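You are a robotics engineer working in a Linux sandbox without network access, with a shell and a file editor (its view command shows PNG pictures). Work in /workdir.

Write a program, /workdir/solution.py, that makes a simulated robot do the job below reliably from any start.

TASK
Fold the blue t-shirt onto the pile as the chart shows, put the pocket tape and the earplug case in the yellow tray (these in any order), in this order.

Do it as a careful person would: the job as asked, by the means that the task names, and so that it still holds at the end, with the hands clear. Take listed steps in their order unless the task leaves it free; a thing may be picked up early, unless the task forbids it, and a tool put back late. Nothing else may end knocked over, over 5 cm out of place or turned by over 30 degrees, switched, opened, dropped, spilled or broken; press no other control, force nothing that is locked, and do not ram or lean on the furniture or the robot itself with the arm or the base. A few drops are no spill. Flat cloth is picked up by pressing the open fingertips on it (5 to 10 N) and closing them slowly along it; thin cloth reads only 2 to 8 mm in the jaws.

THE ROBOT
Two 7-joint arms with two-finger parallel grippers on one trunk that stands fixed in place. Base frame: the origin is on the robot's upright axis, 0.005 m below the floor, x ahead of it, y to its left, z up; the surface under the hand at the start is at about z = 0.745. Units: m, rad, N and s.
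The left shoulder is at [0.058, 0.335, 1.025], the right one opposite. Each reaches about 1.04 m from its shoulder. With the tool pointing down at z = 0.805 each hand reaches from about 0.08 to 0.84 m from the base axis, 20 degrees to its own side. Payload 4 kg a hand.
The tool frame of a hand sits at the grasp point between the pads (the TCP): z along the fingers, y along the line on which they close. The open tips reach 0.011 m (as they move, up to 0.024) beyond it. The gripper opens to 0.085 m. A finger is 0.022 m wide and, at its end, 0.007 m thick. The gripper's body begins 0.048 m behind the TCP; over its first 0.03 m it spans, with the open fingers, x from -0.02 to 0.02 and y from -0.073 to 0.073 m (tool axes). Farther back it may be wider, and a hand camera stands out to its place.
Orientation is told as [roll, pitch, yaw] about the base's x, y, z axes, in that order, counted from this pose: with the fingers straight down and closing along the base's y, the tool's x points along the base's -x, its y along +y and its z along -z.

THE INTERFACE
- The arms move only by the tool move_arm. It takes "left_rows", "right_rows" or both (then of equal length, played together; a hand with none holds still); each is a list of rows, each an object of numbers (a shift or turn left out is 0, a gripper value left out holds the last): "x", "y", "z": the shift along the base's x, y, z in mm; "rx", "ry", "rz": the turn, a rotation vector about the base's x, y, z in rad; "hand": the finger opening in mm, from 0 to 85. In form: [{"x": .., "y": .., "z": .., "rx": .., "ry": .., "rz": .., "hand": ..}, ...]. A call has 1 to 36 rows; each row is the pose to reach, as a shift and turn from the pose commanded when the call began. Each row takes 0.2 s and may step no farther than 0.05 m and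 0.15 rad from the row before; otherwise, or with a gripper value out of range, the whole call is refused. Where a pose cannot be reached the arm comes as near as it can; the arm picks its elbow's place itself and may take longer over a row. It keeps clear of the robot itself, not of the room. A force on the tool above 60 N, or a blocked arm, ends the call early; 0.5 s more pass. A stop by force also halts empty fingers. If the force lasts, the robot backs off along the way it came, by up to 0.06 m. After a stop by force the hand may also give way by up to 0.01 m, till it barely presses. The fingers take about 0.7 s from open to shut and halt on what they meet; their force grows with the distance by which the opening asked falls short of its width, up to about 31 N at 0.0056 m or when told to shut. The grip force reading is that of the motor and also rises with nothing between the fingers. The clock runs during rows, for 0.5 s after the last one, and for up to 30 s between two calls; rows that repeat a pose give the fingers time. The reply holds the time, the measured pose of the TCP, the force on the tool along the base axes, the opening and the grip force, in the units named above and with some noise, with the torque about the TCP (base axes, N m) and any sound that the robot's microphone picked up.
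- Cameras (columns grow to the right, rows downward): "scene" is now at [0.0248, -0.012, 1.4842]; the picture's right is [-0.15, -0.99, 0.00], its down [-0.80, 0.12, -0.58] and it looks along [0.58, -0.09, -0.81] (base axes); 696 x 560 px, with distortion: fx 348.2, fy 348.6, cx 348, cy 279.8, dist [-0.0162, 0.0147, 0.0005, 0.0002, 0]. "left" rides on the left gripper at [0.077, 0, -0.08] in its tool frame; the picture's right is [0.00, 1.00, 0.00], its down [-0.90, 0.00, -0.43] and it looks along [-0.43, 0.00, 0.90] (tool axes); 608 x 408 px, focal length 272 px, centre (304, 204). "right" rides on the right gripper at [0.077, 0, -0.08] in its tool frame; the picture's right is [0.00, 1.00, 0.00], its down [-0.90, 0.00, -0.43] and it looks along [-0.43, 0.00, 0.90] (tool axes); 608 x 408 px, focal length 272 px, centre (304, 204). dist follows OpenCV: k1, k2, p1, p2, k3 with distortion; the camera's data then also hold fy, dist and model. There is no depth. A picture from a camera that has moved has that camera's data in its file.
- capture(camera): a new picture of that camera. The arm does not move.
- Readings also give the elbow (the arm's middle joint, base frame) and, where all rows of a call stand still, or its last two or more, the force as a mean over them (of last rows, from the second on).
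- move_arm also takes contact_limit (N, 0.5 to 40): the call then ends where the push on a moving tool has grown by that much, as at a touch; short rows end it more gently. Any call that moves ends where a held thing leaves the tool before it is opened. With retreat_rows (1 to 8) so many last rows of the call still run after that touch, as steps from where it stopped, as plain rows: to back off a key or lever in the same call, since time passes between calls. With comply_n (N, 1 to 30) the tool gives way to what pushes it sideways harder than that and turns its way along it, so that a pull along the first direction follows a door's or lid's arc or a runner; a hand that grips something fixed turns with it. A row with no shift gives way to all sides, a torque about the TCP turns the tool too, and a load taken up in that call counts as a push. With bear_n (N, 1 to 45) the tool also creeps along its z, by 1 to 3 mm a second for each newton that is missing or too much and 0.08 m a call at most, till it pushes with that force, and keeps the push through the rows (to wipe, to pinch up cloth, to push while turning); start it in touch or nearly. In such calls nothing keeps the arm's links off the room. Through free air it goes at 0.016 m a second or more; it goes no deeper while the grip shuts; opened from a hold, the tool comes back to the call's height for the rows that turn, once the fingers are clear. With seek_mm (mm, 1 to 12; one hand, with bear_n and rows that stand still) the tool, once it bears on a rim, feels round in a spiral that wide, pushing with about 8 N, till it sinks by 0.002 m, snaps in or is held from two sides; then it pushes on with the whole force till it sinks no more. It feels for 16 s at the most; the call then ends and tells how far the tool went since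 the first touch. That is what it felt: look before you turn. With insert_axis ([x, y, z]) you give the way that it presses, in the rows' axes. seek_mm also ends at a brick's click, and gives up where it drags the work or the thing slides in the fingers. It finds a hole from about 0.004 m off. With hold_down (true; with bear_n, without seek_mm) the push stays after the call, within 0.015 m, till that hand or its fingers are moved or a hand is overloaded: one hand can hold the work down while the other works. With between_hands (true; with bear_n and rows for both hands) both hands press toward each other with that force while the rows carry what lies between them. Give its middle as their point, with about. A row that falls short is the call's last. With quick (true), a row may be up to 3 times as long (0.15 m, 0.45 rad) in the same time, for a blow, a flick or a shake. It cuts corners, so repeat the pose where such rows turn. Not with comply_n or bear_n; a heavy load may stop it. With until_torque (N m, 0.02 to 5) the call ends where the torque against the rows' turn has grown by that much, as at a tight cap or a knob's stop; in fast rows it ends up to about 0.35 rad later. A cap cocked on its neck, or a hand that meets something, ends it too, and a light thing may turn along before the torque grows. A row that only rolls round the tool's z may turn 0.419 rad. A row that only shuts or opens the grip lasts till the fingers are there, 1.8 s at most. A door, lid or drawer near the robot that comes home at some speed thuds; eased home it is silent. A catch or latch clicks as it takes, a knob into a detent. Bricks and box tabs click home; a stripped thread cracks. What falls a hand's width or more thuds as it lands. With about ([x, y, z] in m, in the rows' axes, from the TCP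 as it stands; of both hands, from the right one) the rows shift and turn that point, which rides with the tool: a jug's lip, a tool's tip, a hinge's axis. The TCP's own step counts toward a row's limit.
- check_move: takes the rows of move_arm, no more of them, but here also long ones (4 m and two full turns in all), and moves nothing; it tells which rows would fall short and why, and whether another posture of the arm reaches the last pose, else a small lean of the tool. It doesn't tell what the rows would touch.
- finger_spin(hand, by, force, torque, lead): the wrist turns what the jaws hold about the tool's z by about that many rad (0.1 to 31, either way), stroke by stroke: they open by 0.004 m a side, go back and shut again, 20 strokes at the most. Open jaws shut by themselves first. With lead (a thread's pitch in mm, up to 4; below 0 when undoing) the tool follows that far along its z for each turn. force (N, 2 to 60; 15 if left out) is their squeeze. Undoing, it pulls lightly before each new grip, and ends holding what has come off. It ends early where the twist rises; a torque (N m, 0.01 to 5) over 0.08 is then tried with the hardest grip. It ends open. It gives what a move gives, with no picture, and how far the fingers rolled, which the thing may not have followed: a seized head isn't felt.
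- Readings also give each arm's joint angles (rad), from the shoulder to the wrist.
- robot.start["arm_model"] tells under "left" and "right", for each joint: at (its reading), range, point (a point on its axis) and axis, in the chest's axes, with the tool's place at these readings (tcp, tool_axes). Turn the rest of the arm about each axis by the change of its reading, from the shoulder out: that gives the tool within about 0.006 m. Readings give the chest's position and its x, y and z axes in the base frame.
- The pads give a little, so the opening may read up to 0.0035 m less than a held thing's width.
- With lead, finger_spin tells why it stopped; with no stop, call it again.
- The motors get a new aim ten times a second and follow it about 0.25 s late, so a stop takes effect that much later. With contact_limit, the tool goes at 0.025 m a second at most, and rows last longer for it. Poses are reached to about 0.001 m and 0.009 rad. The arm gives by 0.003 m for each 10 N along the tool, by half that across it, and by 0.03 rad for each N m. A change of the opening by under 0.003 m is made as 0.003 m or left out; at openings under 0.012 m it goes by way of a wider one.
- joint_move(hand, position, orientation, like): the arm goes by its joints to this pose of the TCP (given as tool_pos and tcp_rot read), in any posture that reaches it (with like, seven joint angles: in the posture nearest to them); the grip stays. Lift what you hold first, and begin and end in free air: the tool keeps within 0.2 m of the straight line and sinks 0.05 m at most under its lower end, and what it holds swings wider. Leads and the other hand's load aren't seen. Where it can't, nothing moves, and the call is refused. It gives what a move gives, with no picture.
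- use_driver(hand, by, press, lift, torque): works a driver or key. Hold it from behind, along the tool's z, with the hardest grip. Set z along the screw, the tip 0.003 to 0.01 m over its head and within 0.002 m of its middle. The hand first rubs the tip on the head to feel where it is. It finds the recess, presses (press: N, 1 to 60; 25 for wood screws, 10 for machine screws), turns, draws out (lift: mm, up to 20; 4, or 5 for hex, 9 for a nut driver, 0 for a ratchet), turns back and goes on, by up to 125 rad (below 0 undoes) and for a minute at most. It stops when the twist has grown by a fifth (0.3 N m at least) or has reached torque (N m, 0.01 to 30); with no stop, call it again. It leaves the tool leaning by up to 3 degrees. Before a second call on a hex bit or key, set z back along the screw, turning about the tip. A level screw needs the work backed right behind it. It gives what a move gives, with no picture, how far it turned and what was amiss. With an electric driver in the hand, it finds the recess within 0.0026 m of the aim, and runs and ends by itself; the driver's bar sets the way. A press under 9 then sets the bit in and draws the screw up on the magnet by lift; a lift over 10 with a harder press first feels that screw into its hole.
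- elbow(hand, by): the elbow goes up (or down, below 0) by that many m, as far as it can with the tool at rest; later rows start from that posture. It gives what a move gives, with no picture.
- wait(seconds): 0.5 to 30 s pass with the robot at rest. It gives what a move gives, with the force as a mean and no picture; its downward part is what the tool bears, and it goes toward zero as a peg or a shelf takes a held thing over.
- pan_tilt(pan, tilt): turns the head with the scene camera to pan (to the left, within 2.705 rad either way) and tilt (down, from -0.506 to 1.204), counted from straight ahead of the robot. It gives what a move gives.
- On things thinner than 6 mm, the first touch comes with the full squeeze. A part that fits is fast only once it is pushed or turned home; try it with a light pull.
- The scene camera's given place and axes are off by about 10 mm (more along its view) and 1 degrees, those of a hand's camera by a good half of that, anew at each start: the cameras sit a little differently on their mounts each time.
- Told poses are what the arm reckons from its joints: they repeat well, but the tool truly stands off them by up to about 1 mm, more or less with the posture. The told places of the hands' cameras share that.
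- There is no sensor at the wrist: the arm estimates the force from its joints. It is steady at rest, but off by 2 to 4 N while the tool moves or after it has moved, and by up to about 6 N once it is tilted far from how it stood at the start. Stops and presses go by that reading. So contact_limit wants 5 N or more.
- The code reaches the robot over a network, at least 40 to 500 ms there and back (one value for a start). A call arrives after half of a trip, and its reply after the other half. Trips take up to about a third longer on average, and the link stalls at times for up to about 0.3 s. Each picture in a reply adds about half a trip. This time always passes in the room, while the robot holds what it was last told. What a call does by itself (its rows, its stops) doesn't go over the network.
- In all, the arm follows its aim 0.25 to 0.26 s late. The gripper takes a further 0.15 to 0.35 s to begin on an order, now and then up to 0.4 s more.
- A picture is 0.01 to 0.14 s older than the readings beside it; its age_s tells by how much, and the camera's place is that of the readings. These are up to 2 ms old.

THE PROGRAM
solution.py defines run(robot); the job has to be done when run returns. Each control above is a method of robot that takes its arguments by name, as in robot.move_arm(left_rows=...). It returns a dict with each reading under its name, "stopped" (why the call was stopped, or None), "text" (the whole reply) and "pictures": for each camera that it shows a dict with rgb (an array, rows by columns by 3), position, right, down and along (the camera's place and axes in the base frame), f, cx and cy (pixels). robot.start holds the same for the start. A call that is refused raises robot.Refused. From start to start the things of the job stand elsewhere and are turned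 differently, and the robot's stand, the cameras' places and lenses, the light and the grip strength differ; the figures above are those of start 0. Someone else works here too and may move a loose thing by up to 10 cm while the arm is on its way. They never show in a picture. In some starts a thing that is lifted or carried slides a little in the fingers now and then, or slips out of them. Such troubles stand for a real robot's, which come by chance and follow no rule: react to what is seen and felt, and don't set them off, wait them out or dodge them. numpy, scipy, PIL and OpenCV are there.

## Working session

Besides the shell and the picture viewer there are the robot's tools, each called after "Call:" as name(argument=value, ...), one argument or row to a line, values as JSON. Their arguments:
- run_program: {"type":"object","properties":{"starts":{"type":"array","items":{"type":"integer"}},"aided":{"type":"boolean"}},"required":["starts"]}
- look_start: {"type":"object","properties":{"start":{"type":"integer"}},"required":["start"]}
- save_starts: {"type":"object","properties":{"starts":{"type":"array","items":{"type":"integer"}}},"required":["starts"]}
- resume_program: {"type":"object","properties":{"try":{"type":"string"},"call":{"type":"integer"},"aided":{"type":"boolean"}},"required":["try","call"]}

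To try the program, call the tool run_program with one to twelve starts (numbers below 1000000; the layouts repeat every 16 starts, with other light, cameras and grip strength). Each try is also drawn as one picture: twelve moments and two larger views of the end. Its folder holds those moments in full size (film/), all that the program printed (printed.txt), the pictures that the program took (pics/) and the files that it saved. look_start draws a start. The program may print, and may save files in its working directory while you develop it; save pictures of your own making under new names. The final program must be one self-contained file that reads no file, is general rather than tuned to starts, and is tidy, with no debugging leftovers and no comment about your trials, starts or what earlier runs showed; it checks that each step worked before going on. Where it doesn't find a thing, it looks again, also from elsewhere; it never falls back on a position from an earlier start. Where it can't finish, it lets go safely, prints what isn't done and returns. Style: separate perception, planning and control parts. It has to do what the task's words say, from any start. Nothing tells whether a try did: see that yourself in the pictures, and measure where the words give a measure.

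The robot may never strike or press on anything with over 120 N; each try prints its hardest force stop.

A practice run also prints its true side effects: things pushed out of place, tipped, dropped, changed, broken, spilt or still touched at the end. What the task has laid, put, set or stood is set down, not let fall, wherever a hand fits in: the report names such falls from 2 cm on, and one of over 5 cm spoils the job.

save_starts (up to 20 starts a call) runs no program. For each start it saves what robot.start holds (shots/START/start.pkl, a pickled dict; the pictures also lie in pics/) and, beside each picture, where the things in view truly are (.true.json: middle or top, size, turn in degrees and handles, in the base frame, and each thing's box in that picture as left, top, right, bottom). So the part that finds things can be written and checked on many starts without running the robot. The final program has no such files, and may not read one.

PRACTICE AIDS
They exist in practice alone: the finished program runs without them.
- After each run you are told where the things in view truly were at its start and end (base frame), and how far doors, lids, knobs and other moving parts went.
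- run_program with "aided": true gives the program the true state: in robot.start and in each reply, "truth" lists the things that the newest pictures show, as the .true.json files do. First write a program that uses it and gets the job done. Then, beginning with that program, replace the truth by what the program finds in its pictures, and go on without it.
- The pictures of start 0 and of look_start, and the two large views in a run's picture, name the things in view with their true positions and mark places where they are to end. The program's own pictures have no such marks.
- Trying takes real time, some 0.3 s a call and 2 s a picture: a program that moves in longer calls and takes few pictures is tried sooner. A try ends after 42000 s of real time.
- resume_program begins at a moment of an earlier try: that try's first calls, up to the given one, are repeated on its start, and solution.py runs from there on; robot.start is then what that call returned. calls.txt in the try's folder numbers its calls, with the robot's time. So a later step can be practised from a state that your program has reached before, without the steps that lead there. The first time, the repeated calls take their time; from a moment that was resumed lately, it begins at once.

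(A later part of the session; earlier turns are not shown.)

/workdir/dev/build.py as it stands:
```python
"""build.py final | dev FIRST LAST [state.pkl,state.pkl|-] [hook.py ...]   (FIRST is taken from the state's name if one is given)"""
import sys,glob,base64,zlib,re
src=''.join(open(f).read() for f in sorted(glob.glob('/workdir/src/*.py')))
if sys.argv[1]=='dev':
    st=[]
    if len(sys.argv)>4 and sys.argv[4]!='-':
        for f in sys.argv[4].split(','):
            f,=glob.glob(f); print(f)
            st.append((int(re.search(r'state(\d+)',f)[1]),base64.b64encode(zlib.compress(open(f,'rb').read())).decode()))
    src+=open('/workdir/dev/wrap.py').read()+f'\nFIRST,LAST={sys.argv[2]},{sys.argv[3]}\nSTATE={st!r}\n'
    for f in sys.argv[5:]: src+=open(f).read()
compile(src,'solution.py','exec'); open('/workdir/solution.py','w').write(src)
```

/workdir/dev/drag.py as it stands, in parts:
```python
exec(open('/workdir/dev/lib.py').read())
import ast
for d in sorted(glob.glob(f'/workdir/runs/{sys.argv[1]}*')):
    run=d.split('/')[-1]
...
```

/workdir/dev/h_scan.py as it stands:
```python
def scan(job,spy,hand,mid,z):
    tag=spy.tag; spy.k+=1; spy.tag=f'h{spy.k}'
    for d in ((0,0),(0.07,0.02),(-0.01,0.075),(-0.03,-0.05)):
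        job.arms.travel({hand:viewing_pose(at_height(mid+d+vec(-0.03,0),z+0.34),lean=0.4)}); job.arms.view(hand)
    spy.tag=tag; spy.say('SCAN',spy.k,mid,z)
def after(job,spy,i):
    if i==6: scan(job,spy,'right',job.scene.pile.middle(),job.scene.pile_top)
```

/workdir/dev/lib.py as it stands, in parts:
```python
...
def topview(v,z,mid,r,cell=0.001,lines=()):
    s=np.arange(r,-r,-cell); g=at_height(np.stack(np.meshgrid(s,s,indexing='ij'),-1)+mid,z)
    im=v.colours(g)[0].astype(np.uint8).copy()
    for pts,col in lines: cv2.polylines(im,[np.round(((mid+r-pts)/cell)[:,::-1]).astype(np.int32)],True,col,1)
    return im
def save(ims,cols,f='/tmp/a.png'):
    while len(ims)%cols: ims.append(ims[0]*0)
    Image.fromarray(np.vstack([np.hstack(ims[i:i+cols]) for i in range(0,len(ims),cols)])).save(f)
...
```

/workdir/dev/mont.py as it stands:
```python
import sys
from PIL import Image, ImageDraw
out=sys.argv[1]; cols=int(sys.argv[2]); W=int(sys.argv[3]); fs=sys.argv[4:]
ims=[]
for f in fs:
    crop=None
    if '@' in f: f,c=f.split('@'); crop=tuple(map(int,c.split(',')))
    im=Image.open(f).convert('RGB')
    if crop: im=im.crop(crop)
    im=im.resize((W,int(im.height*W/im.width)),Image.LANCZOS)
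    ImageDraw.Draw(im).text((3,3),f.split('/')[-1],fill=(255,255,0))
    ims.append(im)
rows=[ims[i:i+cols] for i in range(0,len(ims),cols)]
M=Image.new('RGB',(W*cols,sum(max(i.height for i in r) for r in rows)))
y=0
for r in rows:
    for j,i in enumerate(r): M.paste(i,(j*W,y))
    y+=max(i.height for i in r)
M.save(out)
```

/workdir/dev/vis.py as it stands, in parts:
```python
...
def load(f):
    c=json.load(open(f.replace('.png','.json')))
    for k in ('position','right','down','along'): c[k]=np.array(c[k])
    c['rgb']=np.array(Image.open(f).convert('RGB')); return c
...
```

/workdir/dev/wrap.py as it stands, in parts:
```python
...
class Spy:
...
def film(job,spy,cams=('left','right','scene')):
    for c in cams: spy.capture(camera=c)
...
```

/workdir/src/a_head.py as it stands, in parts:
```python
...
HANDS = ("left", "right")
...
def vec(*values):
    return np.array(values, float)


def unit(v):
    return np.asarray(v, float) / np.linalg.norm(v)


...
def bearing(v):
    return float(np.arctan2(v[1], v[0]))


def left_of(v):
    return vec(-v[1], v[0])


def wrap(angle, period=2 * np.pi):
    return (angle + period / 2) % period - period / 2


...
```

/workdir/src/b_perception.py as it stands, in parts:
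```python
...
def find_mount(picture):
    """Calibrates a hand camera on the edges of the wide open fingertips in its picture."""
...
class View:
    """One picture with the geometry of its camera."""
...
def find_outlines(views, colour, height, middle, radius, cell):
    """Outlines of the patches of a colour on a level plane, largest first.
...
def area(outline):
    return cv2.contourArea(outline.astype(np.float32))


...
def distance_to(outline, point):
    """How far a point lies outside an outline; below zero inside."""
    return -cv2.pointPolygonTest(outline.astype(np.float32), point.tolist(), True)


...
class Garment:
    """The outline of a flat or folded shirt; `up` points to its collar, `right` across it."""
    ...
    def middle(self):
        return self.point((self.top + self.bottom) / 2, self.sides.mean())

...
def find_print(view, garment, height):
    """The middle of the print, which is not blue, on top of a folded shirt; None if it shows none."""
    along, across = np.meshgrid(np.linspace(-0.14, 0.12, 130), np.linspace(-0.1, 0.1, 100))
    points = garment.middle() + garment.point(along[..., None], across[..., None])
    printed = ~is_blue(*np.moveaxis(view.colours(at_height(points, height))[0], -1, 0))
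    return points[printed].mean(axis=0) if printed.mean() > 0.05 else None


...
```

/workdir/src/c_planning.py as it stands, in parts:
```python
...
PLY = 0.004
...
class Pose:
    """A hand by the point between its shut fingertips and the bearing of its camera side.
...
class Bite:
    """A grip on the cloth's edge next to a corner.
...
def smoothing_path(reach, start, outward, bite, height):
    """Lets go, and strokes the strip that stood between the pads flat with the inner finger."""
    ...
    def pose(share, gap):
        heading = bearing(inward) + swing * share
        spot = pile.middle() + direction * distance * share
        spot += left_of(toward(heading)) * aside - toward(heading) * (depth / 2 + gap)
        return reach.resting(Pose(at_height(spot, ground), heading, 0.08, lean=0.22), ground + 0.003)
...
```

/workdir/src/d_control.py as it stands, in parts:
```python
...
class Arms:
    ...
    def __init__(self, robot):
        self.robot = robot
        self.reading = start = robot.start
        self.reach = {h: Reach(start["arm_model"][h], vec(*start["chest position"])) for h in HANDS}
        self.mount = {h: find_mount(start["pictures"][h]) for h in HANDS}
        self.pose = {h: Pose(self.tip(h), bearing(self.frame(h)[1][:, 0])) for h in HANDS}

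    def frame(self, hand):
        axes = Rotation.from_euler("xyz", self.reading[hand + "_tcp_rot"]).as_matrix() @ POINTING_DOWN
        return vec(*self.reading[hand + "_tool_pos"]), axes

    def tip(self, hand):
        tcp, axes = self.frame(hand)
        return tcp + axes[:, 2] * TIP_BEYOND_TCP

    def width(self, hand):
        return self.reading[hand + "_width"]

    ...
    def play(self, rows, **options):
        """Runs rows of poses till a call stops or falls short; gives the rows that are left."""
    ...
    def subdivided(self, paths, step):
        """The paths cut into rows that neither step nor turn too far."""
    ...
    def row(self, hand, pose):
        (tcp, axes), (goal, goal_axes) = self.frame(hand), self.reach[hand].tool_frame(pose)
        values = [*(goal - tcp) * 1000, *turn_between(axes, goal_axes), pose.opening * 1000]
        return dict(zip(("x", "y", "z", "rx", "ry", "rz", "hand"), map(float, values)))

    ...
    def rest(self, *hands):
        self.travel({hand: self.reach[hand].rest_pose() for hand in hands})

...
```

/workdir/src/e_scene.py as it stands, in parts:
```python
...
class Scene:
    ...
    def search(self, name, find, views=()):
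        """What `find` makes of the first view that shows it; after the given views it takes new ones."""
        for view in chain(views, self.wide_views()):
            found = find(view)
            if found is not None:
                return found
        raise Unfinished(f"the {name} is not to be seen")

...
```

View /tmp/b.png

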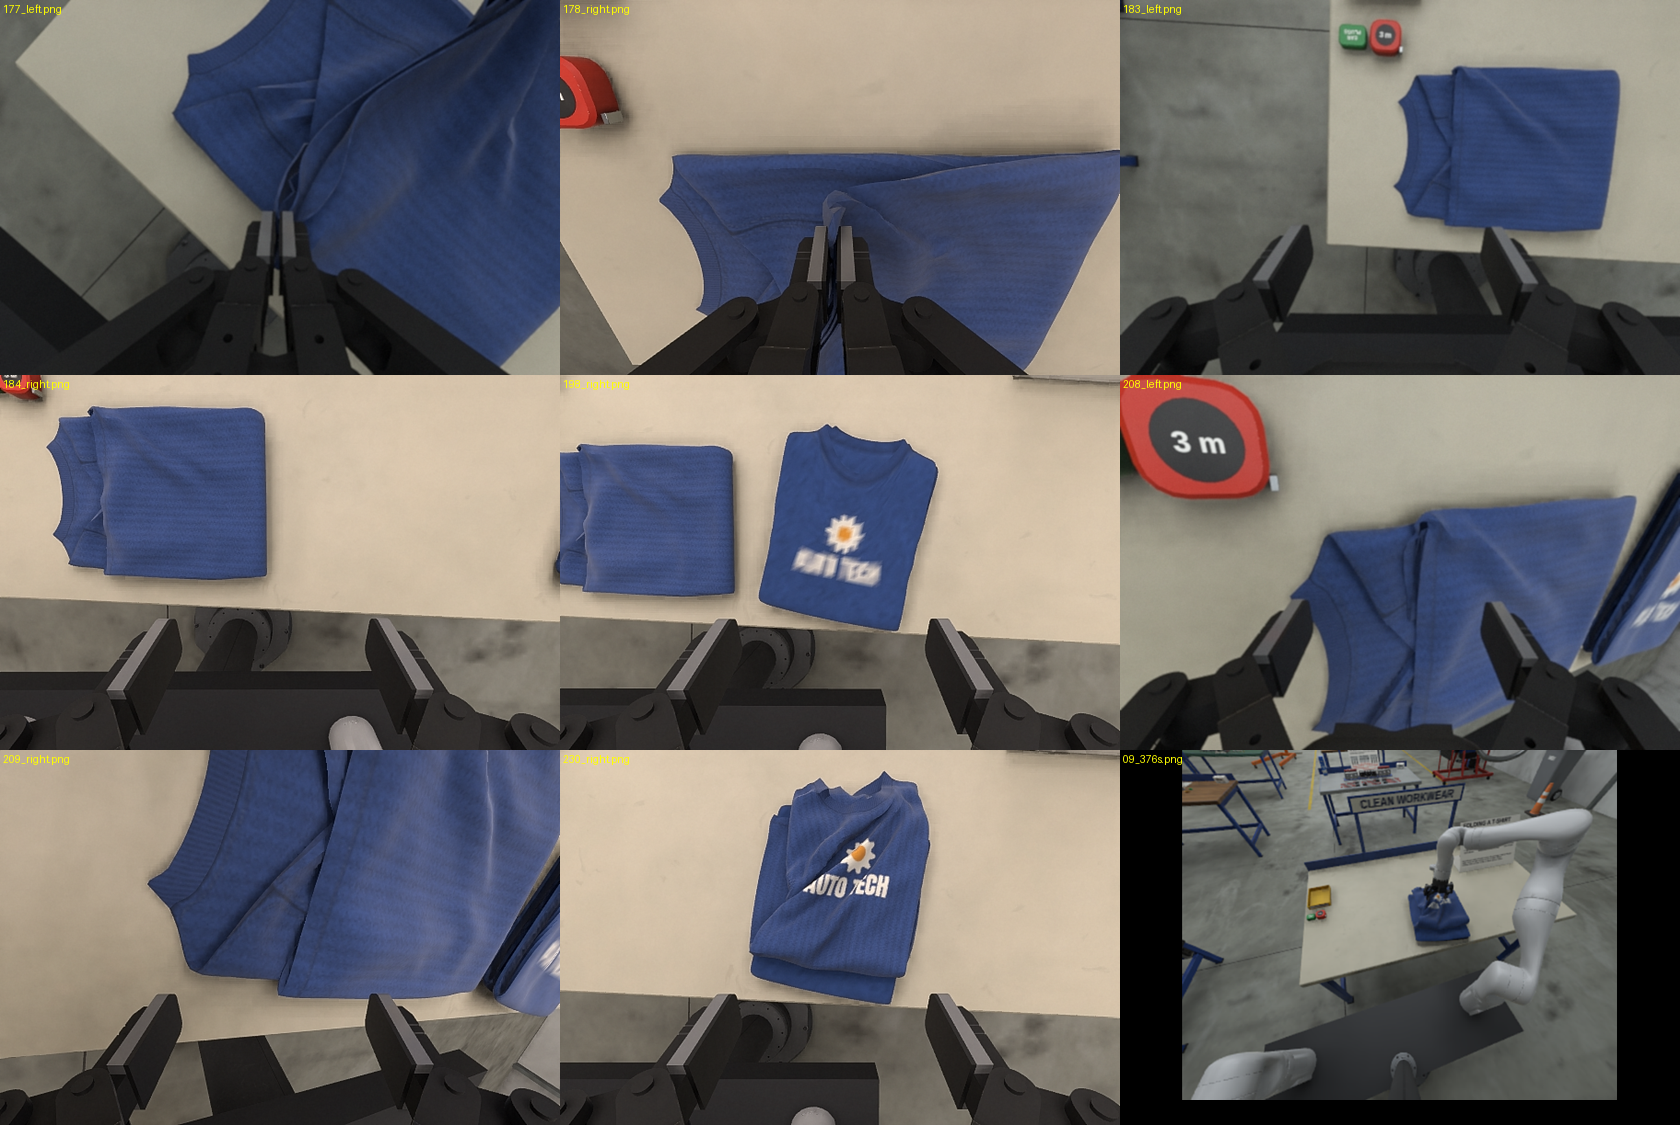

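```bash
cd /workdir && cat runs/030_start75/pics/230_right.json; cat > dev/final.py <<'E'
"""final.py RUN: bare pile before the turn-over, the stack after it, the stack back home (from the program's own pictures)"""
exec(open('/workdir/dev/lib.py').read())
def pic(f):
    p=json.load(open(f[:-4]+'.json')); p['rgb']=np.array(Image.open(f).convert('RGB')); return p
ims=[]
for d in sorted(glob.glob(f'/workdir/runs/{sys.argv[1]}*'),key=lambda d:int(d.split('start')[-1])):
    mount=find_mount(pic(d+'/pics/000_right.png'))
    fs=[f for f in sorted(glob.glob(d+'/pics/*_right.png'))[1:]]
    P=[pic(f) for f in fs]; top=P[-1]['position'][2]-0.5
    P=[p for p in P if abs(p['position'][2]-0.5-top)<0.006]
    near=[i for i,p in enumerate(P) if p['position'][1]>-0.55]
    times=[int(f.split('/')[-1][:3]) for f in fs if abs(pic(f)['position'][2]-0.5-top)<0.006]
    k=max(near[:-1],key=lambda i:times[i+1]-times[i])
    def G(p,plies):
        v=View(p,mount); mid=vec(*p['position'][:2])+vec(0.05,0)
        o=min([o for o in find_outlines([v],is_blue,top+(plies-2)*PLY,mid,0.35,0.0015) if area(o)>0.02],key=lambda o:distance_to(o,mid))
        g=Garment(o,vec(1,0)); return v,g,find_print(v,g,top+1.5*plies*PLY)
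    _,home,_=G(P[near[0]-1],0); _,pile,pp=G(P[k],0); v,st,sp=G(P[k+1],4); ve,en,_=G(P[-1],4)
    sides=np.column_stack([pile.up,-pile.up,pile.right,-pile.right])
    grow=(np.percentile(st.outline@sides,97,axis=0)-np.percentile(pile.outline@sides,97,axis=0))*1e3
    print(d.split('/')[-1],'pile %.3f %.3f stack %.3f %.3f end %.3f %.3f'%(pile.length,pile.width,st.length,st.width,en.length,en.width),'grow',np.round(grow).astype(int),'print',np.round((sp-pp)@sides[:,[0,2]]*1e3).astype(int),'home %.0f mm %.0f deg'%(np.linalg.norm(en.middle()-home.middle())*1e3,np.degrees(wrap(bearing(en.up)-bearing(home.up)))),open(d+'/printed.txt').read().strip())
    for w,g,L in ((v,pile,[(pile.outline,(255,0,0))]),(ve,en,[])):
        w.rgb=np.clip((w.rgb-15)*1.6,0,255); im=topview(w,top+0.012,g.middle(),0.22,0.0012,L)
        im=cv2.resize(im,(300,300),interpolation=cv2.INTER_AREA); cv2.putText(im,d.split('start')[-1]+('' if L else ' end'),(3,14),0,0.5,(0,0,0)); ims.append(im)
save(ims,6)
E
python3 dev/final.py 030
```

```text
{"position": [0.4666, -0.3831, 1.2349], "right": [0.0012, -1.0, -0.0025], "down": [-0.999, -0.0013, 0.0448], "along": [-0.0448, 0.0025, -0.999], "f": 271.9, "cx": 304.0, "cy": 204.0, "age_s": 0.032}030_start64 pile 0.381 0.293 stack 0.394 0.314 end 0.393 0.315 grow [5 4 7 4] print [14  1] home 8 mm 1 deg 
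030_start65 pile 0.382 0.293 stack 0.398 0.300 end 0.398 0.301 grow [14 -3  7 -5] print [26  6] home 8 mm 2 deg 
030_start66 pile 0.378 0.291 stack 0.385 0.301 end 0.385 0.301 grow [-5 14 10 -4] print [0 2] home 13 mm 4 deg 
030_start67 pile 0.384 0.293 stack 0.397 0.309 end 0.397 0.309 grow [8 4 9 2] print [15 10] home 12 mm 3 deg 
030_start68 pile 0.378 0.290 stack 0.387 0.296 end 0.386 0.297 grow [ 5  2 -4  5] print [16 -5] home 12 mm -1 deg 
030_start69 pile 0.380 0.291 stack 0.401 0.303 end 0.401 0.305 grow [20 -2 13 -5] print [23 13] home 15 mm 3 deg 
030_start70 pile 0.378 0.291 stack 0.394 0.297 end 0.391 0.297 grow [ 1 11  0 -2] print [ 5 -3] home 6 mm 3 deg 
030_start71 pile 0.381 0.294 stack 0.389 0.304 end 0.387 0.305 grow [-5 10  2  0] print [ 3 -3] home 8 mm 2 deg 
030_start72 pile 0.377 0.290 stack 0.389 0.295 end 0.390 0.294 grow [-2  8 -5  7] print [ 11 -11] home 5 mm -1 deg 
030_start73 pile 0.380 0.291 stack 0.389 0.310 end 0.389 0.310 grow [-6 13 11 -2] print [-2  6] home 8 mm 3 deg 
030_start74 pile 0.381 0.292 stack 0.391 0.307 end 0.391 0.309 grow [ 9 -3 11 -5] print [18 11] home 8 mm 2 deg 
030_start75 pile 0.380 0.291 stack 0.436 0.312 end 0.440 0.311 grow [57 -4  5  8] print [106  17] home 7 mm 1 deg Not done: folding the shirt onto the pile: the shirt does not lie square on the pile.
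```

View /tmp/a.png

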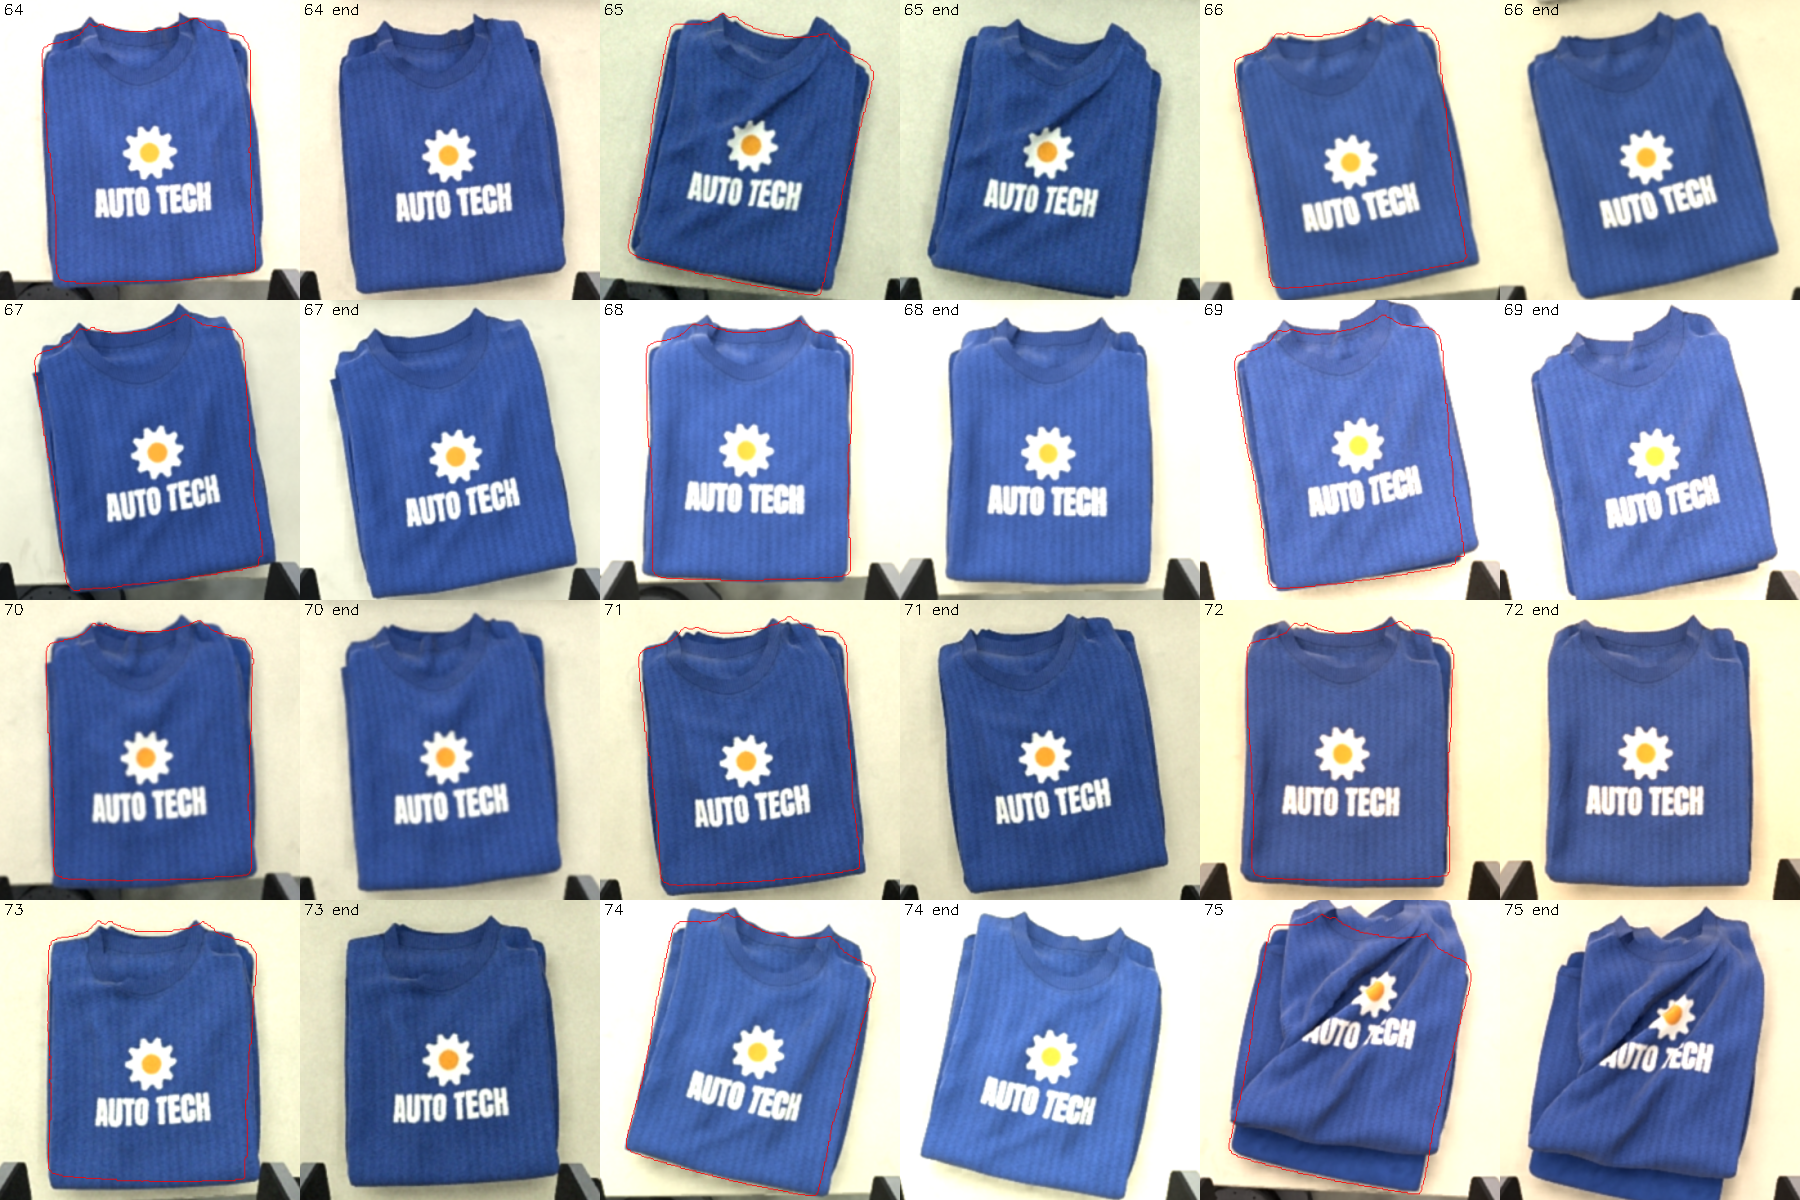

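```bash
cd /workdir && sed -i 's/^    k=max(near/    top+=0.038\n    k=max(near/' dev/final.py && python3 dev/final.py 030 && cat > dev/h_rel.py <<'E'
def run(robot):
    spy=Spy(robot); spy.ground=0.74; spy.tag='r'
    job=pickle.loads(zlib.decompress(base64.b64decode(STATE[0][1])))
    arms=job.arms; arms.robot=spy; arms.reading=spy.wait(seconds=0.5)
    for h in HANDS:
        hd,tilt,lean=Rotation.from_matrix(arms.frame(h)[1]@np.diag([1.0,-1,-1])).as_euler('ZXY')
        print(h,arms.tip(h),hd,tilt,-lean,arms.width(h),arms.reading[h+'_grip_force'],arms.reading[h+'_force'])
        arms.pose[h]=Pose(arms.tip(h),hd,0.0,lean=-lean if h=='right' else 0.0)
    top=np.mean([arms.tip(h)[2] for h in HANDS])-0.022
    up=-left_of(unit((arms.tip('left')-arms.tip('right'))[:2])); right=-left_of(up)
    print('top',top,'up',np.degrees(bearing(up)))
    outward={'left':unit(up-0.12*right),'right':unit(up+0.12*right)}
    bite=Bite(None,None,None,0.104,4)
    def report(name):
        t=spy.truth['blue t-shirt']; print(name,'neck',t['neck'],'own',t['own_corners'],'corners',t['corners'],'top',t['top_z'])
    film(job,spy); report('land')
    paths={h:release_variant(arms.reach[h],arms.pose[h],outward[h],bite,top) for h in HANDS}
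    rows=arms.subdivided(paths,0.02)
    for i in range(0,len(rows),SPLIT):
        arms.play(rows[i:i+SPLIT]); film(job,spy,('left','right')); report(f'row {i+SPLIT}')
    arms.rest('left')
    mid=vec(*spy.truth['blue t-shirt']['centre'][:2])
    scan(job,spy,'right',mid,top); report('end')
E
cat > dev/h_v.py <<'E'
SPLIT=40
def release_variant(reach,start,outward,bite,top): return smoothing_path(reach,start,outward,bite,top+5*PLY)
E
python3 dev/build.py dev 0 0 'runs/029_start59/state6_*' dev/h_scan.py dev/h_rel.py dev/h_v.py; for s in 65 69 74; do awk '{if(p!="" && $2-p>7.5) print FILENAME,$0,$2-p; p=$2}' runs/030_start$s/calls.txt; done
```

```text
030_start64 pile 0.353 0.271 stack 0.362 0.289 end 0.362 0.290 grow [4 3 6 3] print [13  1] home 8 mm 1 deg 
030_start65 pile 0.353 0.271 stack 0.367 0.276 end 0.367 0.277 grow [11 -3  6 -6] print [24  7] home 7 mm 2 deg 
030_start66 pile 0.349 0.269 stack 0.355 0.277 end 0.355 0.277 grow [-6 12  9 -5] print [0 3] home 12 mm 3 deg 
030_start67 pile 0.354 0.271 stack 0.367 0.285 end 0.366 0.285 grow [6 3 8 1] print [14 10] home 10 mm 3 deg 
030_start68 pile 0.351 0.269 stack 0.357 0.274 end 0.357 0.274 grow [ 4  1 -5  4] print [15 -4] home 12 mm -2 deg 
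030_start69 pile 0.352 0.270 stack 0.371 0.279 end 0.370 0.280 grow [17 -2 12 -6] print [21 13] home 13 mm 3 deg 
030_start70 pile 0.350 0.270 stack 0.363 0.274 end 0.361 0.274 grow [ 1 10  0 -3] print [ 5 -2] home 6 mm 3 deg 
030_start71 pile 0.352 0.272 stack 0.358 0.279 end 0.357 0.280 grow [-5  9  2 -1] print [ 3 -3] home 7 mm 2 deg 
030_start72 pile 0.350 0.269 stack 0.359 0.272 end 0.360 0.272 grow [-3  6 -4  5] print [11 -9] home 6 mm -1 deg 
030_start73 pile 0.352 0.270 stack 0.360 0.285 end 0.359 0.286 grow [-6 11 10 -3] print [-1  6] home 8 mm 3 deg 
030_start74 pile 0.352 0.270 stack 0.359 0.283 end 0.360 0.284 grow [ 8 -4 11 -6] print [17 11] home 7 mm 2 deg 
030_start75 pile 0.351 0.270 stack 0.403 0.287 end 0.406 0.287 grow [52 -4  5  6] print [98 18] home 6 mm 1 deg Not done: folding the shirt onto the pile: the shirt does not lie square on the pile.
runs/029_start59/state6_call195.pkl
runs/030_start65/calls.txt 2 16.2 s joint_move 7.7
runs/030_start65/calls.txt 178 368.9 s move_arm 7.9
runs/030_start65/calls.txt 184 392.9 s move_arm 7.8
runs/030_start65/calls.txt 185 400.7 s move_arm 7.8
runs/030_start65/calls.txt 186 408.6 s move_arm 7.9
runs/030_start69/calls.txt 2 15.2 s joint_move 7.6
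runs/030_start69/calls.txt 167 354.1 s move_arm 7.9
runs/030_start69/calls.txt 174 381.9 s move_arm 8
runs/030_start69/calls.txt 175 389.8 s move_arm 7.9
runs/030_start69/calls.txt 176 397.6 s move_arm 7.8
runs/030_start74/calls.txt 2 15.7 s joint_move 7.7
runs/030_start74/calls.txt 159 301.5 s move_arm 8.7
runs/030_start74/calls.txt 165 325.9 s move_arm 7.8
runs/030_start74/calls.txt 166 333.8 s move_arm 7.9
runs/030_start74/calls.txt 167 341.5 s move_arm 7.7
```

Call:
resume_program(
  try="030_start75",
  call=180,
  aided=true,
)

```text
start 75: the program ran to its end; ended at 381 s after 17 calls; force stops 0; side effects: ww tray was pushed out of place; ww pile was pushed out of place; picture: runs/031_start75/film.png
truly, at the start (base frame, m): blue t-shirt middle [0.726, -0.307, 0.738], its own corners (two of the hem, then the upper outer ends) [[0.956, -0.686, 0.737], [0.459, -0.662, 0.737], [0.373, -0.107, 0.737], [1.097, -0.143, 0.737]], the middle of its top edge [0.742, 0.006, 0.737], 100% lying open; pocket tape middle [0.385, 0.092, 0.748], turned -77.0 degrees; yellow tray top [0.552, 0.127, 0.739], turned -93.0 degrees; earplug case middle [0.43, 0.203, 0.745], turned 146.0 degrees; yellow tray middle [0.552, 0.127, 0.75], turned -93.0 degrees
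truly, at the end (base frame, m): blue t-shirt middle [0.502, -0.38, 0.786], its own corners (two of the hem, then the upper outer ends) [[0.644, -0.353, 0.783], [0.577, -0.468, 0.784], [0.558, -0.315, 0.796], [0.531, -0.462, 0.792]], the middle of its top edge [0.688, -0.415, 0.778], 29% lying open; pocket tape middle [0.721, 0.237, 0.748], turned -93.0 degrees; yellow tray top [0.871, 0.241, 0.739], turned -93.0 degrees; earplug case middle [0.724, 0.294, 0.745], turned 87.0 degrees; folded t-shirt middle [0.523, -0.381, 0.765], turned -102.0 degrees; folded t-shirt middle [0.536, -0.394, 0.745], turned -104.0 degrees
left [ 0.628 -0.292  0.799] 1.4061458724673965 -0.32528514436521516 -0.250389454129615 0.0083 20.8 [0.3, -0.8, 3.7]
right [ 0.584 -0.477  0.797] 1.6284326954012998 -0.003996800409599821 0.04000031966090278 0.0093 19.3 [1.0, -0.4, 4.3]
top 0.7761935634234298 up -13.225833788070412
land neck [0.572, -0.387, 0.812] own [[0.619, -0.344, 0.813], [0.576, -0.469, 0.779], [0.557, -0.315, 0.796], [0.53, -0.463, 0.79]] corners [[0.374, -0.217, 0.803], [0.326, -0.486, 0.782], [0.605, -0.522, 0.801], [0.64, -0.259, 0.781]] top 0.839
row 40 neck [0.688, -0.415, 0.778] own [[0.644, -0.353, 0.783], [0.577, -0.468, 0.784], [0.558, -0.315, 0.796], [0.531, -0.462, 0.792]] corners [[0.375, -0.217, 0.804], [0.327, -0.486, 0.783], [0.666, -0.526, 0.786], [0.702, -0.296, 0.775]] top 0.81
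end neck [0.688, -0.415, 0.778] own [[0.644, -0.353, 0.783], [0.577, -0.468, 0.784], [0.558, -0.315, 0.796], [0.531, -0.462, 0.792]] corners [[0.375, -0.217, 0.804], [0.327, -0.486, 0.783], [0.666, -0.526, 0.786], [0.702, -0.296, 0.775]] top 0.81
```

```bash
cd /workdir && sed -i 's/^    top=np.mean.*/    top=TOP/' dev/h_rel.py && cat > dev/h_v.py <<'E'
SPLIT=40; TOP=0.7725
def release_variant(reach,start,outward,bite,top): return smoothing_path(reach,start,outward,bite,top+5*PLY)
E
python3 dev/build.py dev 0 0 'runs/029_start59/state6_*' dev/h_scan.py dev/h_rel.py dev/h_v.py
```

```text
runs/029_start59/state6_call195.pkl
```

Call:
resume_program(
  try="030_start75",
  call=180,
  aided=true,
)

```text
start 75: the program ran to its end; ended at 378 s after 17 calls; force stops 0; side effects: ww tray was pushed out of place; ww pile was pushed out of place; picture: runs/032_start75/film.png
truly, at the start (base frame, m): blue t-shirt middle [0.726, -0.307, 0.738], its own corners (two of the hem, then the upper outer ends) [[0.956, -0.686, 0.737], [0.459, -0.662, 0.737], [0.373, -0.107, 0.737], [1.097, -0.143, 0.737]], the middle of its top edge [0.742, 0.006, 0.737], 100% lying open; pocket tape middle [0.385, 0.092, 0.748], turned -77.0 degrees; yellow tray top [0.552, 0.127, 0.739], turned -93.0 degrees; earplug case middle [0.43, 0.203, 0.745], turned 146.0 degrees; yellow tray middle [0.552, 0.127, 0.75], turned -93.0 degrees
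truly, at the end (base frame, m): blue t-shirt middle [0.502, -0.38, 0.786], its own corners (two of the hem, then the upper outer ends) [[0.644, -0.353, 0.783], [0.577, -0.468, 0.784], [0.558, -0.315, 0.795], [0.531, -0.462, 0.792]], the middle of its top edge [0.689, -0.414, 0.776], 29% lying open; pocket tape middle [0.721, 0.237, 0.748], turned -93.0 degrees; yellow tray top [0.871, 0.241, 0.739], turned -93.0 degrees; earplug case middle [0.724, 0.294, 0.745], turned 87.0 degrees; folded t-shirt middle [0.523, -0.381, 0.765], turned -102.0 degrees; folded t-shirt middle [0.536, -0.394, 0.745], turned -104.0 degrees
left [ 0.628 -0.292  0.799] 1.4061458724673965 -0.32528514436521516 -0.250389454129615 0.0083 20.8 [0.3, -0.8, 3.7]
right [ 0.584 -0.477  0.797] 1.6284326954012998 -0.003996800409599821 0.04000031966090278 0.0093 19.3 [1.0, -0.4, 4.3]
top 0.7725 up -13.225833788070412
land neck [0.572, -0.387, 0.812] own [[0.619, -0.344, 0.813], [0.576, -0.469, 0.779], [0.557, -0.315, 0.796], [0.53, -0.463, 0.79]] corners [[0.374, -0.217, 0.803], [0.326, -0.486, 0.782], [0.605, -0.522, 0.801], [0.64, -0.259, 0.781]] top 0.839
row 40 neck [0.689, -0.414, 0.776] own [[0.644, -0.353, 0.783], [0.577, -0.468, 0.784], [0.558, -0.315, 0.795], [0.531, -0.462, 0.792]] corners [[0.374, -0.217, 0.804], [0.327, -0.486, 0.783], [0.667, -0.53, 0.784], [0.703, -0.298, 0.781]] top 0.81
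end neck [0.689, -0.414, 0.776] own [[0.644, -0.353, 0.783], [0.577, -0.468, 0.784], [0.558, -0.315, 0.795], [0.531, -0.462, 0.792]] corners [[0.374, -0.217, 0.804], [0.327, -0.486, 0.783], [0.667, -0.53, 0.784], [0.703, -0.298, 0.781]] top 0.81
```

```bash
cd /workdir && head -24 runs/032_start75/log.txt | cut -c1-200; python3 dev/mont.py /tmp/b.png 3 560 $(ls runs/032_start75/v*.jpg | head -6); for s in 64 65 66 67 68 69 70 71 72 73 74 75; do awk -v s=$s '{t[NR]=$2} END{for(i=5;i<NR;i++) if(t[i]-t[i-1]>7.6 && t[i+1]-t[i]>7.6 && t[i+2]-t[i+1]>7.6){printf "%s:",s; for(j=i-11;j<i;j++) printf " %d:%.1f",j,t[j]-t[j-1]; print ""; break}}' runs/030_start$s/calls.txt; done
```

```text
1 wait t=357.1 real=19 {'seconds': 0.5}
2 capture left
3 capture right
4 capture scene
5 move_arm t=360.7 real=64 {'left_rows': 12, 'right_rows': 12}
      l [0.7325, -0.2945, 0.8669] F [0.9, -0.1, 2.0] w 0.0285 g 0.1 q [ 0.7  1.3 -0.3  0.4  0.4  0.7 -2.3]
      r [0.6949, -0.5188, 0.865] F [0.7, 0.9, 1.0] w 0.0285 g 0.0 q [-0.6  1.3 -1.4  0.7  1.2  1.7  1.5]
6 capture left
7 capture right
8 move_arm t=367.8 real=68 {'left_rows': 27}
      l [0.3906, 0.5288, 1.0691] F [-0.2, -1.1, 0.5] w 0.0848 g 0.0 q [-1.1  0.3 -0.7  1.6  0.2  1.4  0.4]
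9 joint_move t=369.9 real=70 {'hand': 'left'}
      l [0.3908, 0.5296, 1.0687] F [0.5, -0.5, 0.0] w 0.0851 g 0.0 q [-1.4  0.4 -1.3  1.6  0.4  1.5  0.1]
10 move_arm t=373.6 real=71 {'right_rows': 15}
      r [0.4313, -0.3801, 1.0086] F [-0.1, 2.7, -0.1] w 0.0848 g 0.0 q [-1.5  0.6 -1.8  2.1  0.8  0.9 -0.7]
11 capture right
12 move_arm t=375.1 real=73 {'right_rows': 3}
      r [0.5033, -0.3601, 1.0089] F [0.2, 0.6, 1.0] w 0.0848 g 0.1 q [-1.2  0.6 -1.6  1.9  0.9  0.9 -0.7]
13 capture right
14 move_arm t=376.6 real=74 {'right_rows': 4}
      r [0.4213, -0.3054, 1.0085] F [1.6, 0.0, -0.4] w 0.0848 g 0.0 q [-1.4  0.4 -1.9  2.1  0.8  0.9 -0.9]
15 capture right
16 move_arm t=378.2 real=75 {'right_rows': 4}
      r [0.4023, -0.4302, 1.0089] F [1.5, 1.2, 2.6] w 0.0848 g 0.0 q [-1.7  0.7 -2.   2.1  0.9  1.  -0.6]
64: 163:1.5 164:1.5 165:5.8 166:1.3 167:1.9 168:8.3 169:2.2 170:3.5 171:5.5 172:4.1 173:1.4
65: 173:1.2 174:1.3 175:5.3 176:1.8 177:2.5 178:7.9 179:1.5 180:3.1 181:6.9 182:3.6 183:1.1
66: 170:1.2 171:5.2 172:1.8 173:1.6 174:8.1 175:2.4 176:3.0 177:4.8 178:2.2 179:4.0 180:1.0
67: 176:1.3 177:1.3 178:5.9 179:1.1 180:1.9 181:8.7 182:2.5 183:3.1 184:5.2 185:4.7 186:1.1
68: 162:1.2 163:1.3 164:5.5 165:1.9 166:1.6 167:8.0 168:1.6 169:3.1 170:6.0 171:3.7 172:1.2
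69: 163:1.3 164:5.6 165:1.0 166:1.6 167:7.9 168:1.8 169:3.9 170:5.8 171:3.4 172:3.8 173:1.1
70: 168:1.2 169:1.2 170:5.7 171:0.9 172:1.8 173:8.7 174:1.8 175:3.7 176:5.2 177:3.8 178:1.0
71: 190:1.2 191:1.2 192:5.4 193:1.1 194:1.7 195:8.1 196:1.7 197:3.1 198:5.3 199:3.9 200:1.2
72: 167:1.3 168:1.2 169:5.6 170:1.1 171:1.6 172:8.1 173:1.6 174:3.2 175:5.7 176:3.6 177:1.0
73: 174:1.2 175:1.2 176:6.0 177:1.0 178:1.6 179:7.9 180:1.3 181:3.0 182:5.1 183:3.8 184:1.0
74: 154:1.5 155:1.4 156:4.9 157:1.0 158:1.6 159:8.7 160:1.3 161:3.2 162:7.1 163:4.0 164:1.0
75: 175:1.2 176:5.8 177:1.0 178:1.8 179:8.6 180:1.4 181:3.8 182:6.7 183:2.9 184:3.8 185:1.2
```

View /tmp/b.png

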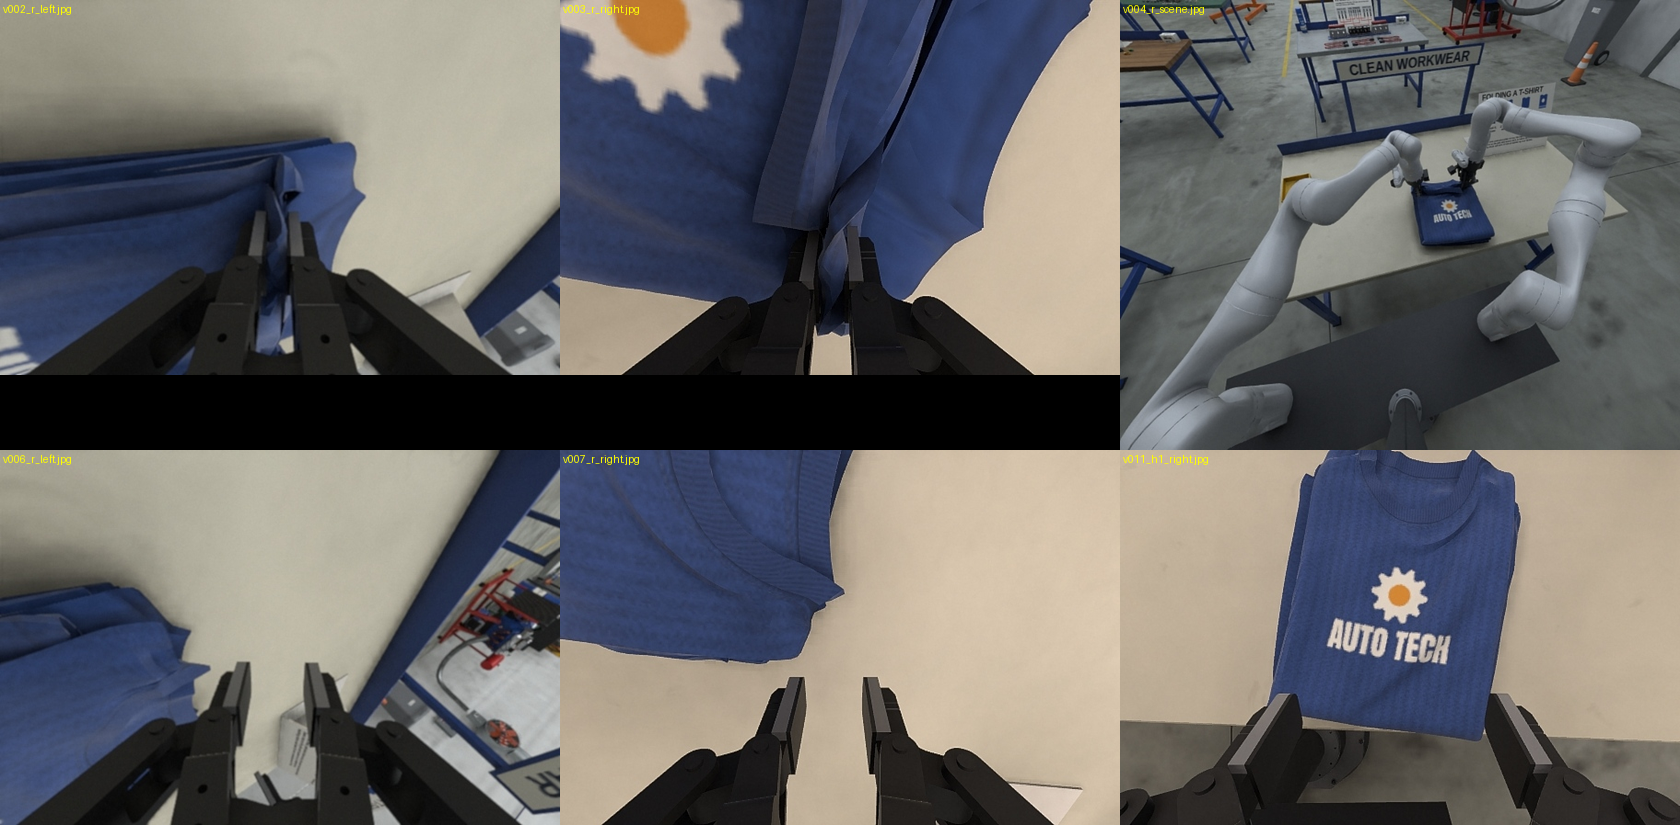

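```bash
cd /workdir && python3 - <<'E'
s=open('dev/h_rel.py').read()
s=s.replace("    for i in range(0,len(rows),SPLIT):","    rows=tweak(rows)\n    for i in range(0,len(rows),SPLIT):")
open('dev/h_rel.py','w').write(s)
E
cat > dev/h_v.py <<'E'
SPLIT=40; TOP=0.7725
def release_variant(reach,start,outward,bite,top): return smoothing_path(reach,start,outward,bite,top+5*PLY)
def tweak(rows):
    for r in rows[:2]: r['right']=replace(r['right'],opening=0.0)
    return rows
E
python3 dev/build.py dev 0 0 'runs/029_start59/state6_*' dev/h_scan.py dev/h_rel.py dev/h_v.py; python3 - <<'E'
import re,glob,collections
out=[]
for f in sorted(glob.glob('/workdir/runs/02[89]*/log.txt')):
    s=open(f).read().split('=== STEP 1')[1].split('=== STEP 2')[0]; L=s.split('\n'); t=None; row=[]
    for i,l in enumerate(L):
        m=re.match(r'\d+ \w+ t=(\S+)',l)
        if m:
            if "{'left_rows': 2}" in l and t and 'contact_limit' in L[i-2]: row.append('%.1f:%s'%(float(m[1])-t,re.search(r'w (\S+ g \S+)',L[i+1])[1].replace(' g ','/')))
            t=float(m[1])
    print(f[14:25],*row)
E
```

```text
runs/029_start59/state6_call195.pkl
028_start48 1.5:0.004/35.5 1.5:0.0213/0.1 1.4:0.034/38.7 0.9:0.0475/0.1 2.2:0.05/38.8 0.9:0.064/0.1
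028_start49 2.2:0.0039/40.2 1.4:0.0499/43.7 1.4:0.064/0.0 1.9:0.0341/43.2 1.9:0.0489/0.0
028_start51 1.5:0.004/17.7 1.0:0.034/20.6 1.0:0.0479/0.0 1.4:0.0502/20.7 1.0:0.0644/0.0
028_start52 1.0:0.004/18.3 1.4:0.0338/21.0 1.3:0.0479/0.0 1.5:0.05/20.6 1.5:0.0644/0.1
028_start54 1.8:0.0041/21.3 1.1:0.0499/24.7 1.1:0.0643/0.2 2.0:0.0341/25.2 2.1:0.048/0.2
028_start55 1.5:0.0039/27.6 1.5:0.0499/30.7 1.5:0.064/0.0 1.0:0.0341/30.7 1.5:0.0481/0.1
028_start56 1.6:0.004/28.2 1.6:0.0499/31.9 1.1:0.064/0.1 1.2:0.0341/32.4 1.9:0.048/0.1
028_start57 2.0:0.004/35.3 1.8:0.0344/38.7 1.5:0.0488/0.0 1.4:0.05/38.8 1.9:0.05/38.6 1.4:0.064/0.1
028_start59 1.3:0.0039/25.7 1.4:0.0339/28.9 1.7:0.048/0.0 1.9:0.0501/28.9 1.9:0.0645/0.0
028_start60 1.4:0.0039/24.7 0.9:0.0339/27.6 1.4:0.048/0.0 1.0:0.0499/27.7 1.5:0.0499/27.8 1.4:0.0503/27.4 1.5:0.0644/0.0
028_start62 1.6:0.0039/18.0 1.5:0.0499/20.5 1.5:0.0644/0.0 1.0:0.0339/20.9 1.6:0.048/0.0
028_start63 1.1:0.004/31.9 1.6:0.034/34.7 1.1:0.0481/0.2 1.6:0.05/35.0 1.6:0.064/0.0
029_start48 0.9:0.004/35.5 1.5:0.034/38.4 1.1:0.048/0.0 1.6:0.05/38.3 1.9:0.064/0.0
029_start49 1.3:0.0039/40.3 1.5:0.0499/43.6 1.4:0.064/0.0 1.5:0.0341/43.9 1.4:0.0489/0.1
029_start51 1.5:0.004/17.6 1.7:0.034/20.6 0.9:0.0479/0.1 1.8:0.0502/21.1 0.9:0.0502/20.8 1.5:0.0644/0.1
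029_start52 1.5:0.004/18.0 2.2:0.0338/21.0 1.4:0.0479/0.1 1.0:0.05/20.8 1.4:0.0644/0.1
029_start54 1.2:0.0041/21.9 1.2:0.0504/25.0 1.7:0.0643/0.1 1.7:0.0343/25.0 1.2:0.048/0.0
029_start55 1.0:0.0039/27.4 1.4:0.0499/31.1 1.9:0.064/0.1 1.5:0.0341/30.9 1.0:0.0481/0.0
029_start56 1.2:0.004/27.8 1.2:0.0499/31.8 1.6:0.064/0.1 1.6:0.0341/31.7 1.6:0.048/0.1
029_start57 1.9:0.004/35.5 1.9:0.034/38.5 1.4:0.034/39.0 1.9:0.0476/0.0 1.9:0.05/38.1 1.4:0.064/0.1
029_start59 1.3:0.0039/26.0 1.9:0.0339/28.3 1.8:0.048/0.1 1.9:0.0501/28.8 1.8:0.0645/0.0
029_start60 1.4:0.0039/24.7 1.7:0.0339/27.5 0.9:0.048/0.1 1.0:0.0511/27.6 2.3:0.0651/0.1
029_start62 1.6:0.0039/17.3 1.5:0.0499/20.5 1.0:0.0644/0.2 1.4:0.0339/21.2 1.0:0.048/0.1
029_start63 1.6:0.004/31.3 1.6:0.034/35.1 1.6:0.0481/0.2 1.6:0.05/35.2 1.6:0.064/0.0
```

Call:
resume_program(
  try="030_start75",
  call=180,
  aided=true,
)

```text
start 75: the program ran to its end; ended at 381 s after 17 calls; force stops 0; side effects: ww tray was pushed out of place; ww pile was pushed out of place; picture: runs/033_start75/film.png
truly, at the start (base frame, m): blue t-shirt middle [0.726, -0.307, 0.738], its own corners (two of the hem, then the upper outer ends) [[0.956, -0.686, 0.737], [0.459, -0.662, 0.737], [0.373, -0.107, 0.737], [1.097, -0.143, 0.737]], the middle of its top edge [0.742, 0.006, 0.737], 100% lying open; pocket tape middle [0.385, 0.092, 0.748], turned -77.0 degrees; yellow tray top [0.552, 0.127, 0.739], turned -93.0 degrees; earplug case middle [0.43, 0.203, 0.745], turned 146.0 degrees; yellow tray middle [0.552, 0.127, 0.75], turned -93.0 degrees
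truly, at the end (base frame, m): blue t-shirt middle [0.507, -0.386, 0.786], its own corners (two of the hem, then the upper outer ends) [[0.645, -0.355, 0.783], [0.583, -0.473, 0.785], [0.56, -0.321, 0.794], [0.538, -0.467, 0.792]], the middle of its top edge [0.691, -0.418, 0.779], 29% lying open; pocket tape middle [0.721, 0.237, 0.748], turned -93.0 degrees; yellow tray top [0.871, 0.241, 0.739], turned -93.0 degrees; earplug case middle [0.724, 0.294, 0.745], turned 87.0 degrees; folded t-shirt middle [0.523, -0.381, 0.765], turned -102.0 degrees; folded t-shirt middle [0.536, -0.394, 0.745], turned -104.0 degrees
left [ 0.628 -0.292  0.799] 1.4061458724673965 -0.32528514436521516 -0.250389454129615 0.0083 20.8 [0.3, -0.8, 3.7]
right [ 0.584 -0.477  0.797] 1.6284326954012998 -0.003996800409599821 0.04000031966090278 0.0093 19.3 [1.0, -0.4, 4.3]
top 0.7725 up -13.225833788070412
land neck [0.572, -0.387, 0.812] own [[0.619, -0.344, 0.813], [0.576, -0.469, 0.779], [0.557, -0.315, 0.796], [0.53, -0.463, 0.79]] corners [[0.374, -0.217, 0.803], [0.326, -0.486, 0.782], [0.605, -0.522, 0.801], [0.64, -0.259, 0.781]] top 0.839
row 40 neck [0.691, -0.418, 0.779] own [[0.645, -0.355, 0.783], [0.583, -0.473, 0.785], [0.56, -0.321, 0.794], [0.538, -0.467, 0.792]] corners [[0.379, -0.223, 0.792], [0.336, -0.494, 0.783], [0.673, -0.536, 0.781], [0.704, -0.3, 0.778]] top 0.811
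end neck [0.691, -0.418, 0.779] own [[0.645, -0.355, 0.783], [0.583, -0.473, 0.785], [0.56, -0.321, 0.794], [0.538, -0.467, 0.792]] corners [[0.379, -0.223, 0.792], [0.336, -0.494, 0.783], [0.673, -0.536, 0.781], [0.704, -0.3, 0.778]] top 0.811
```

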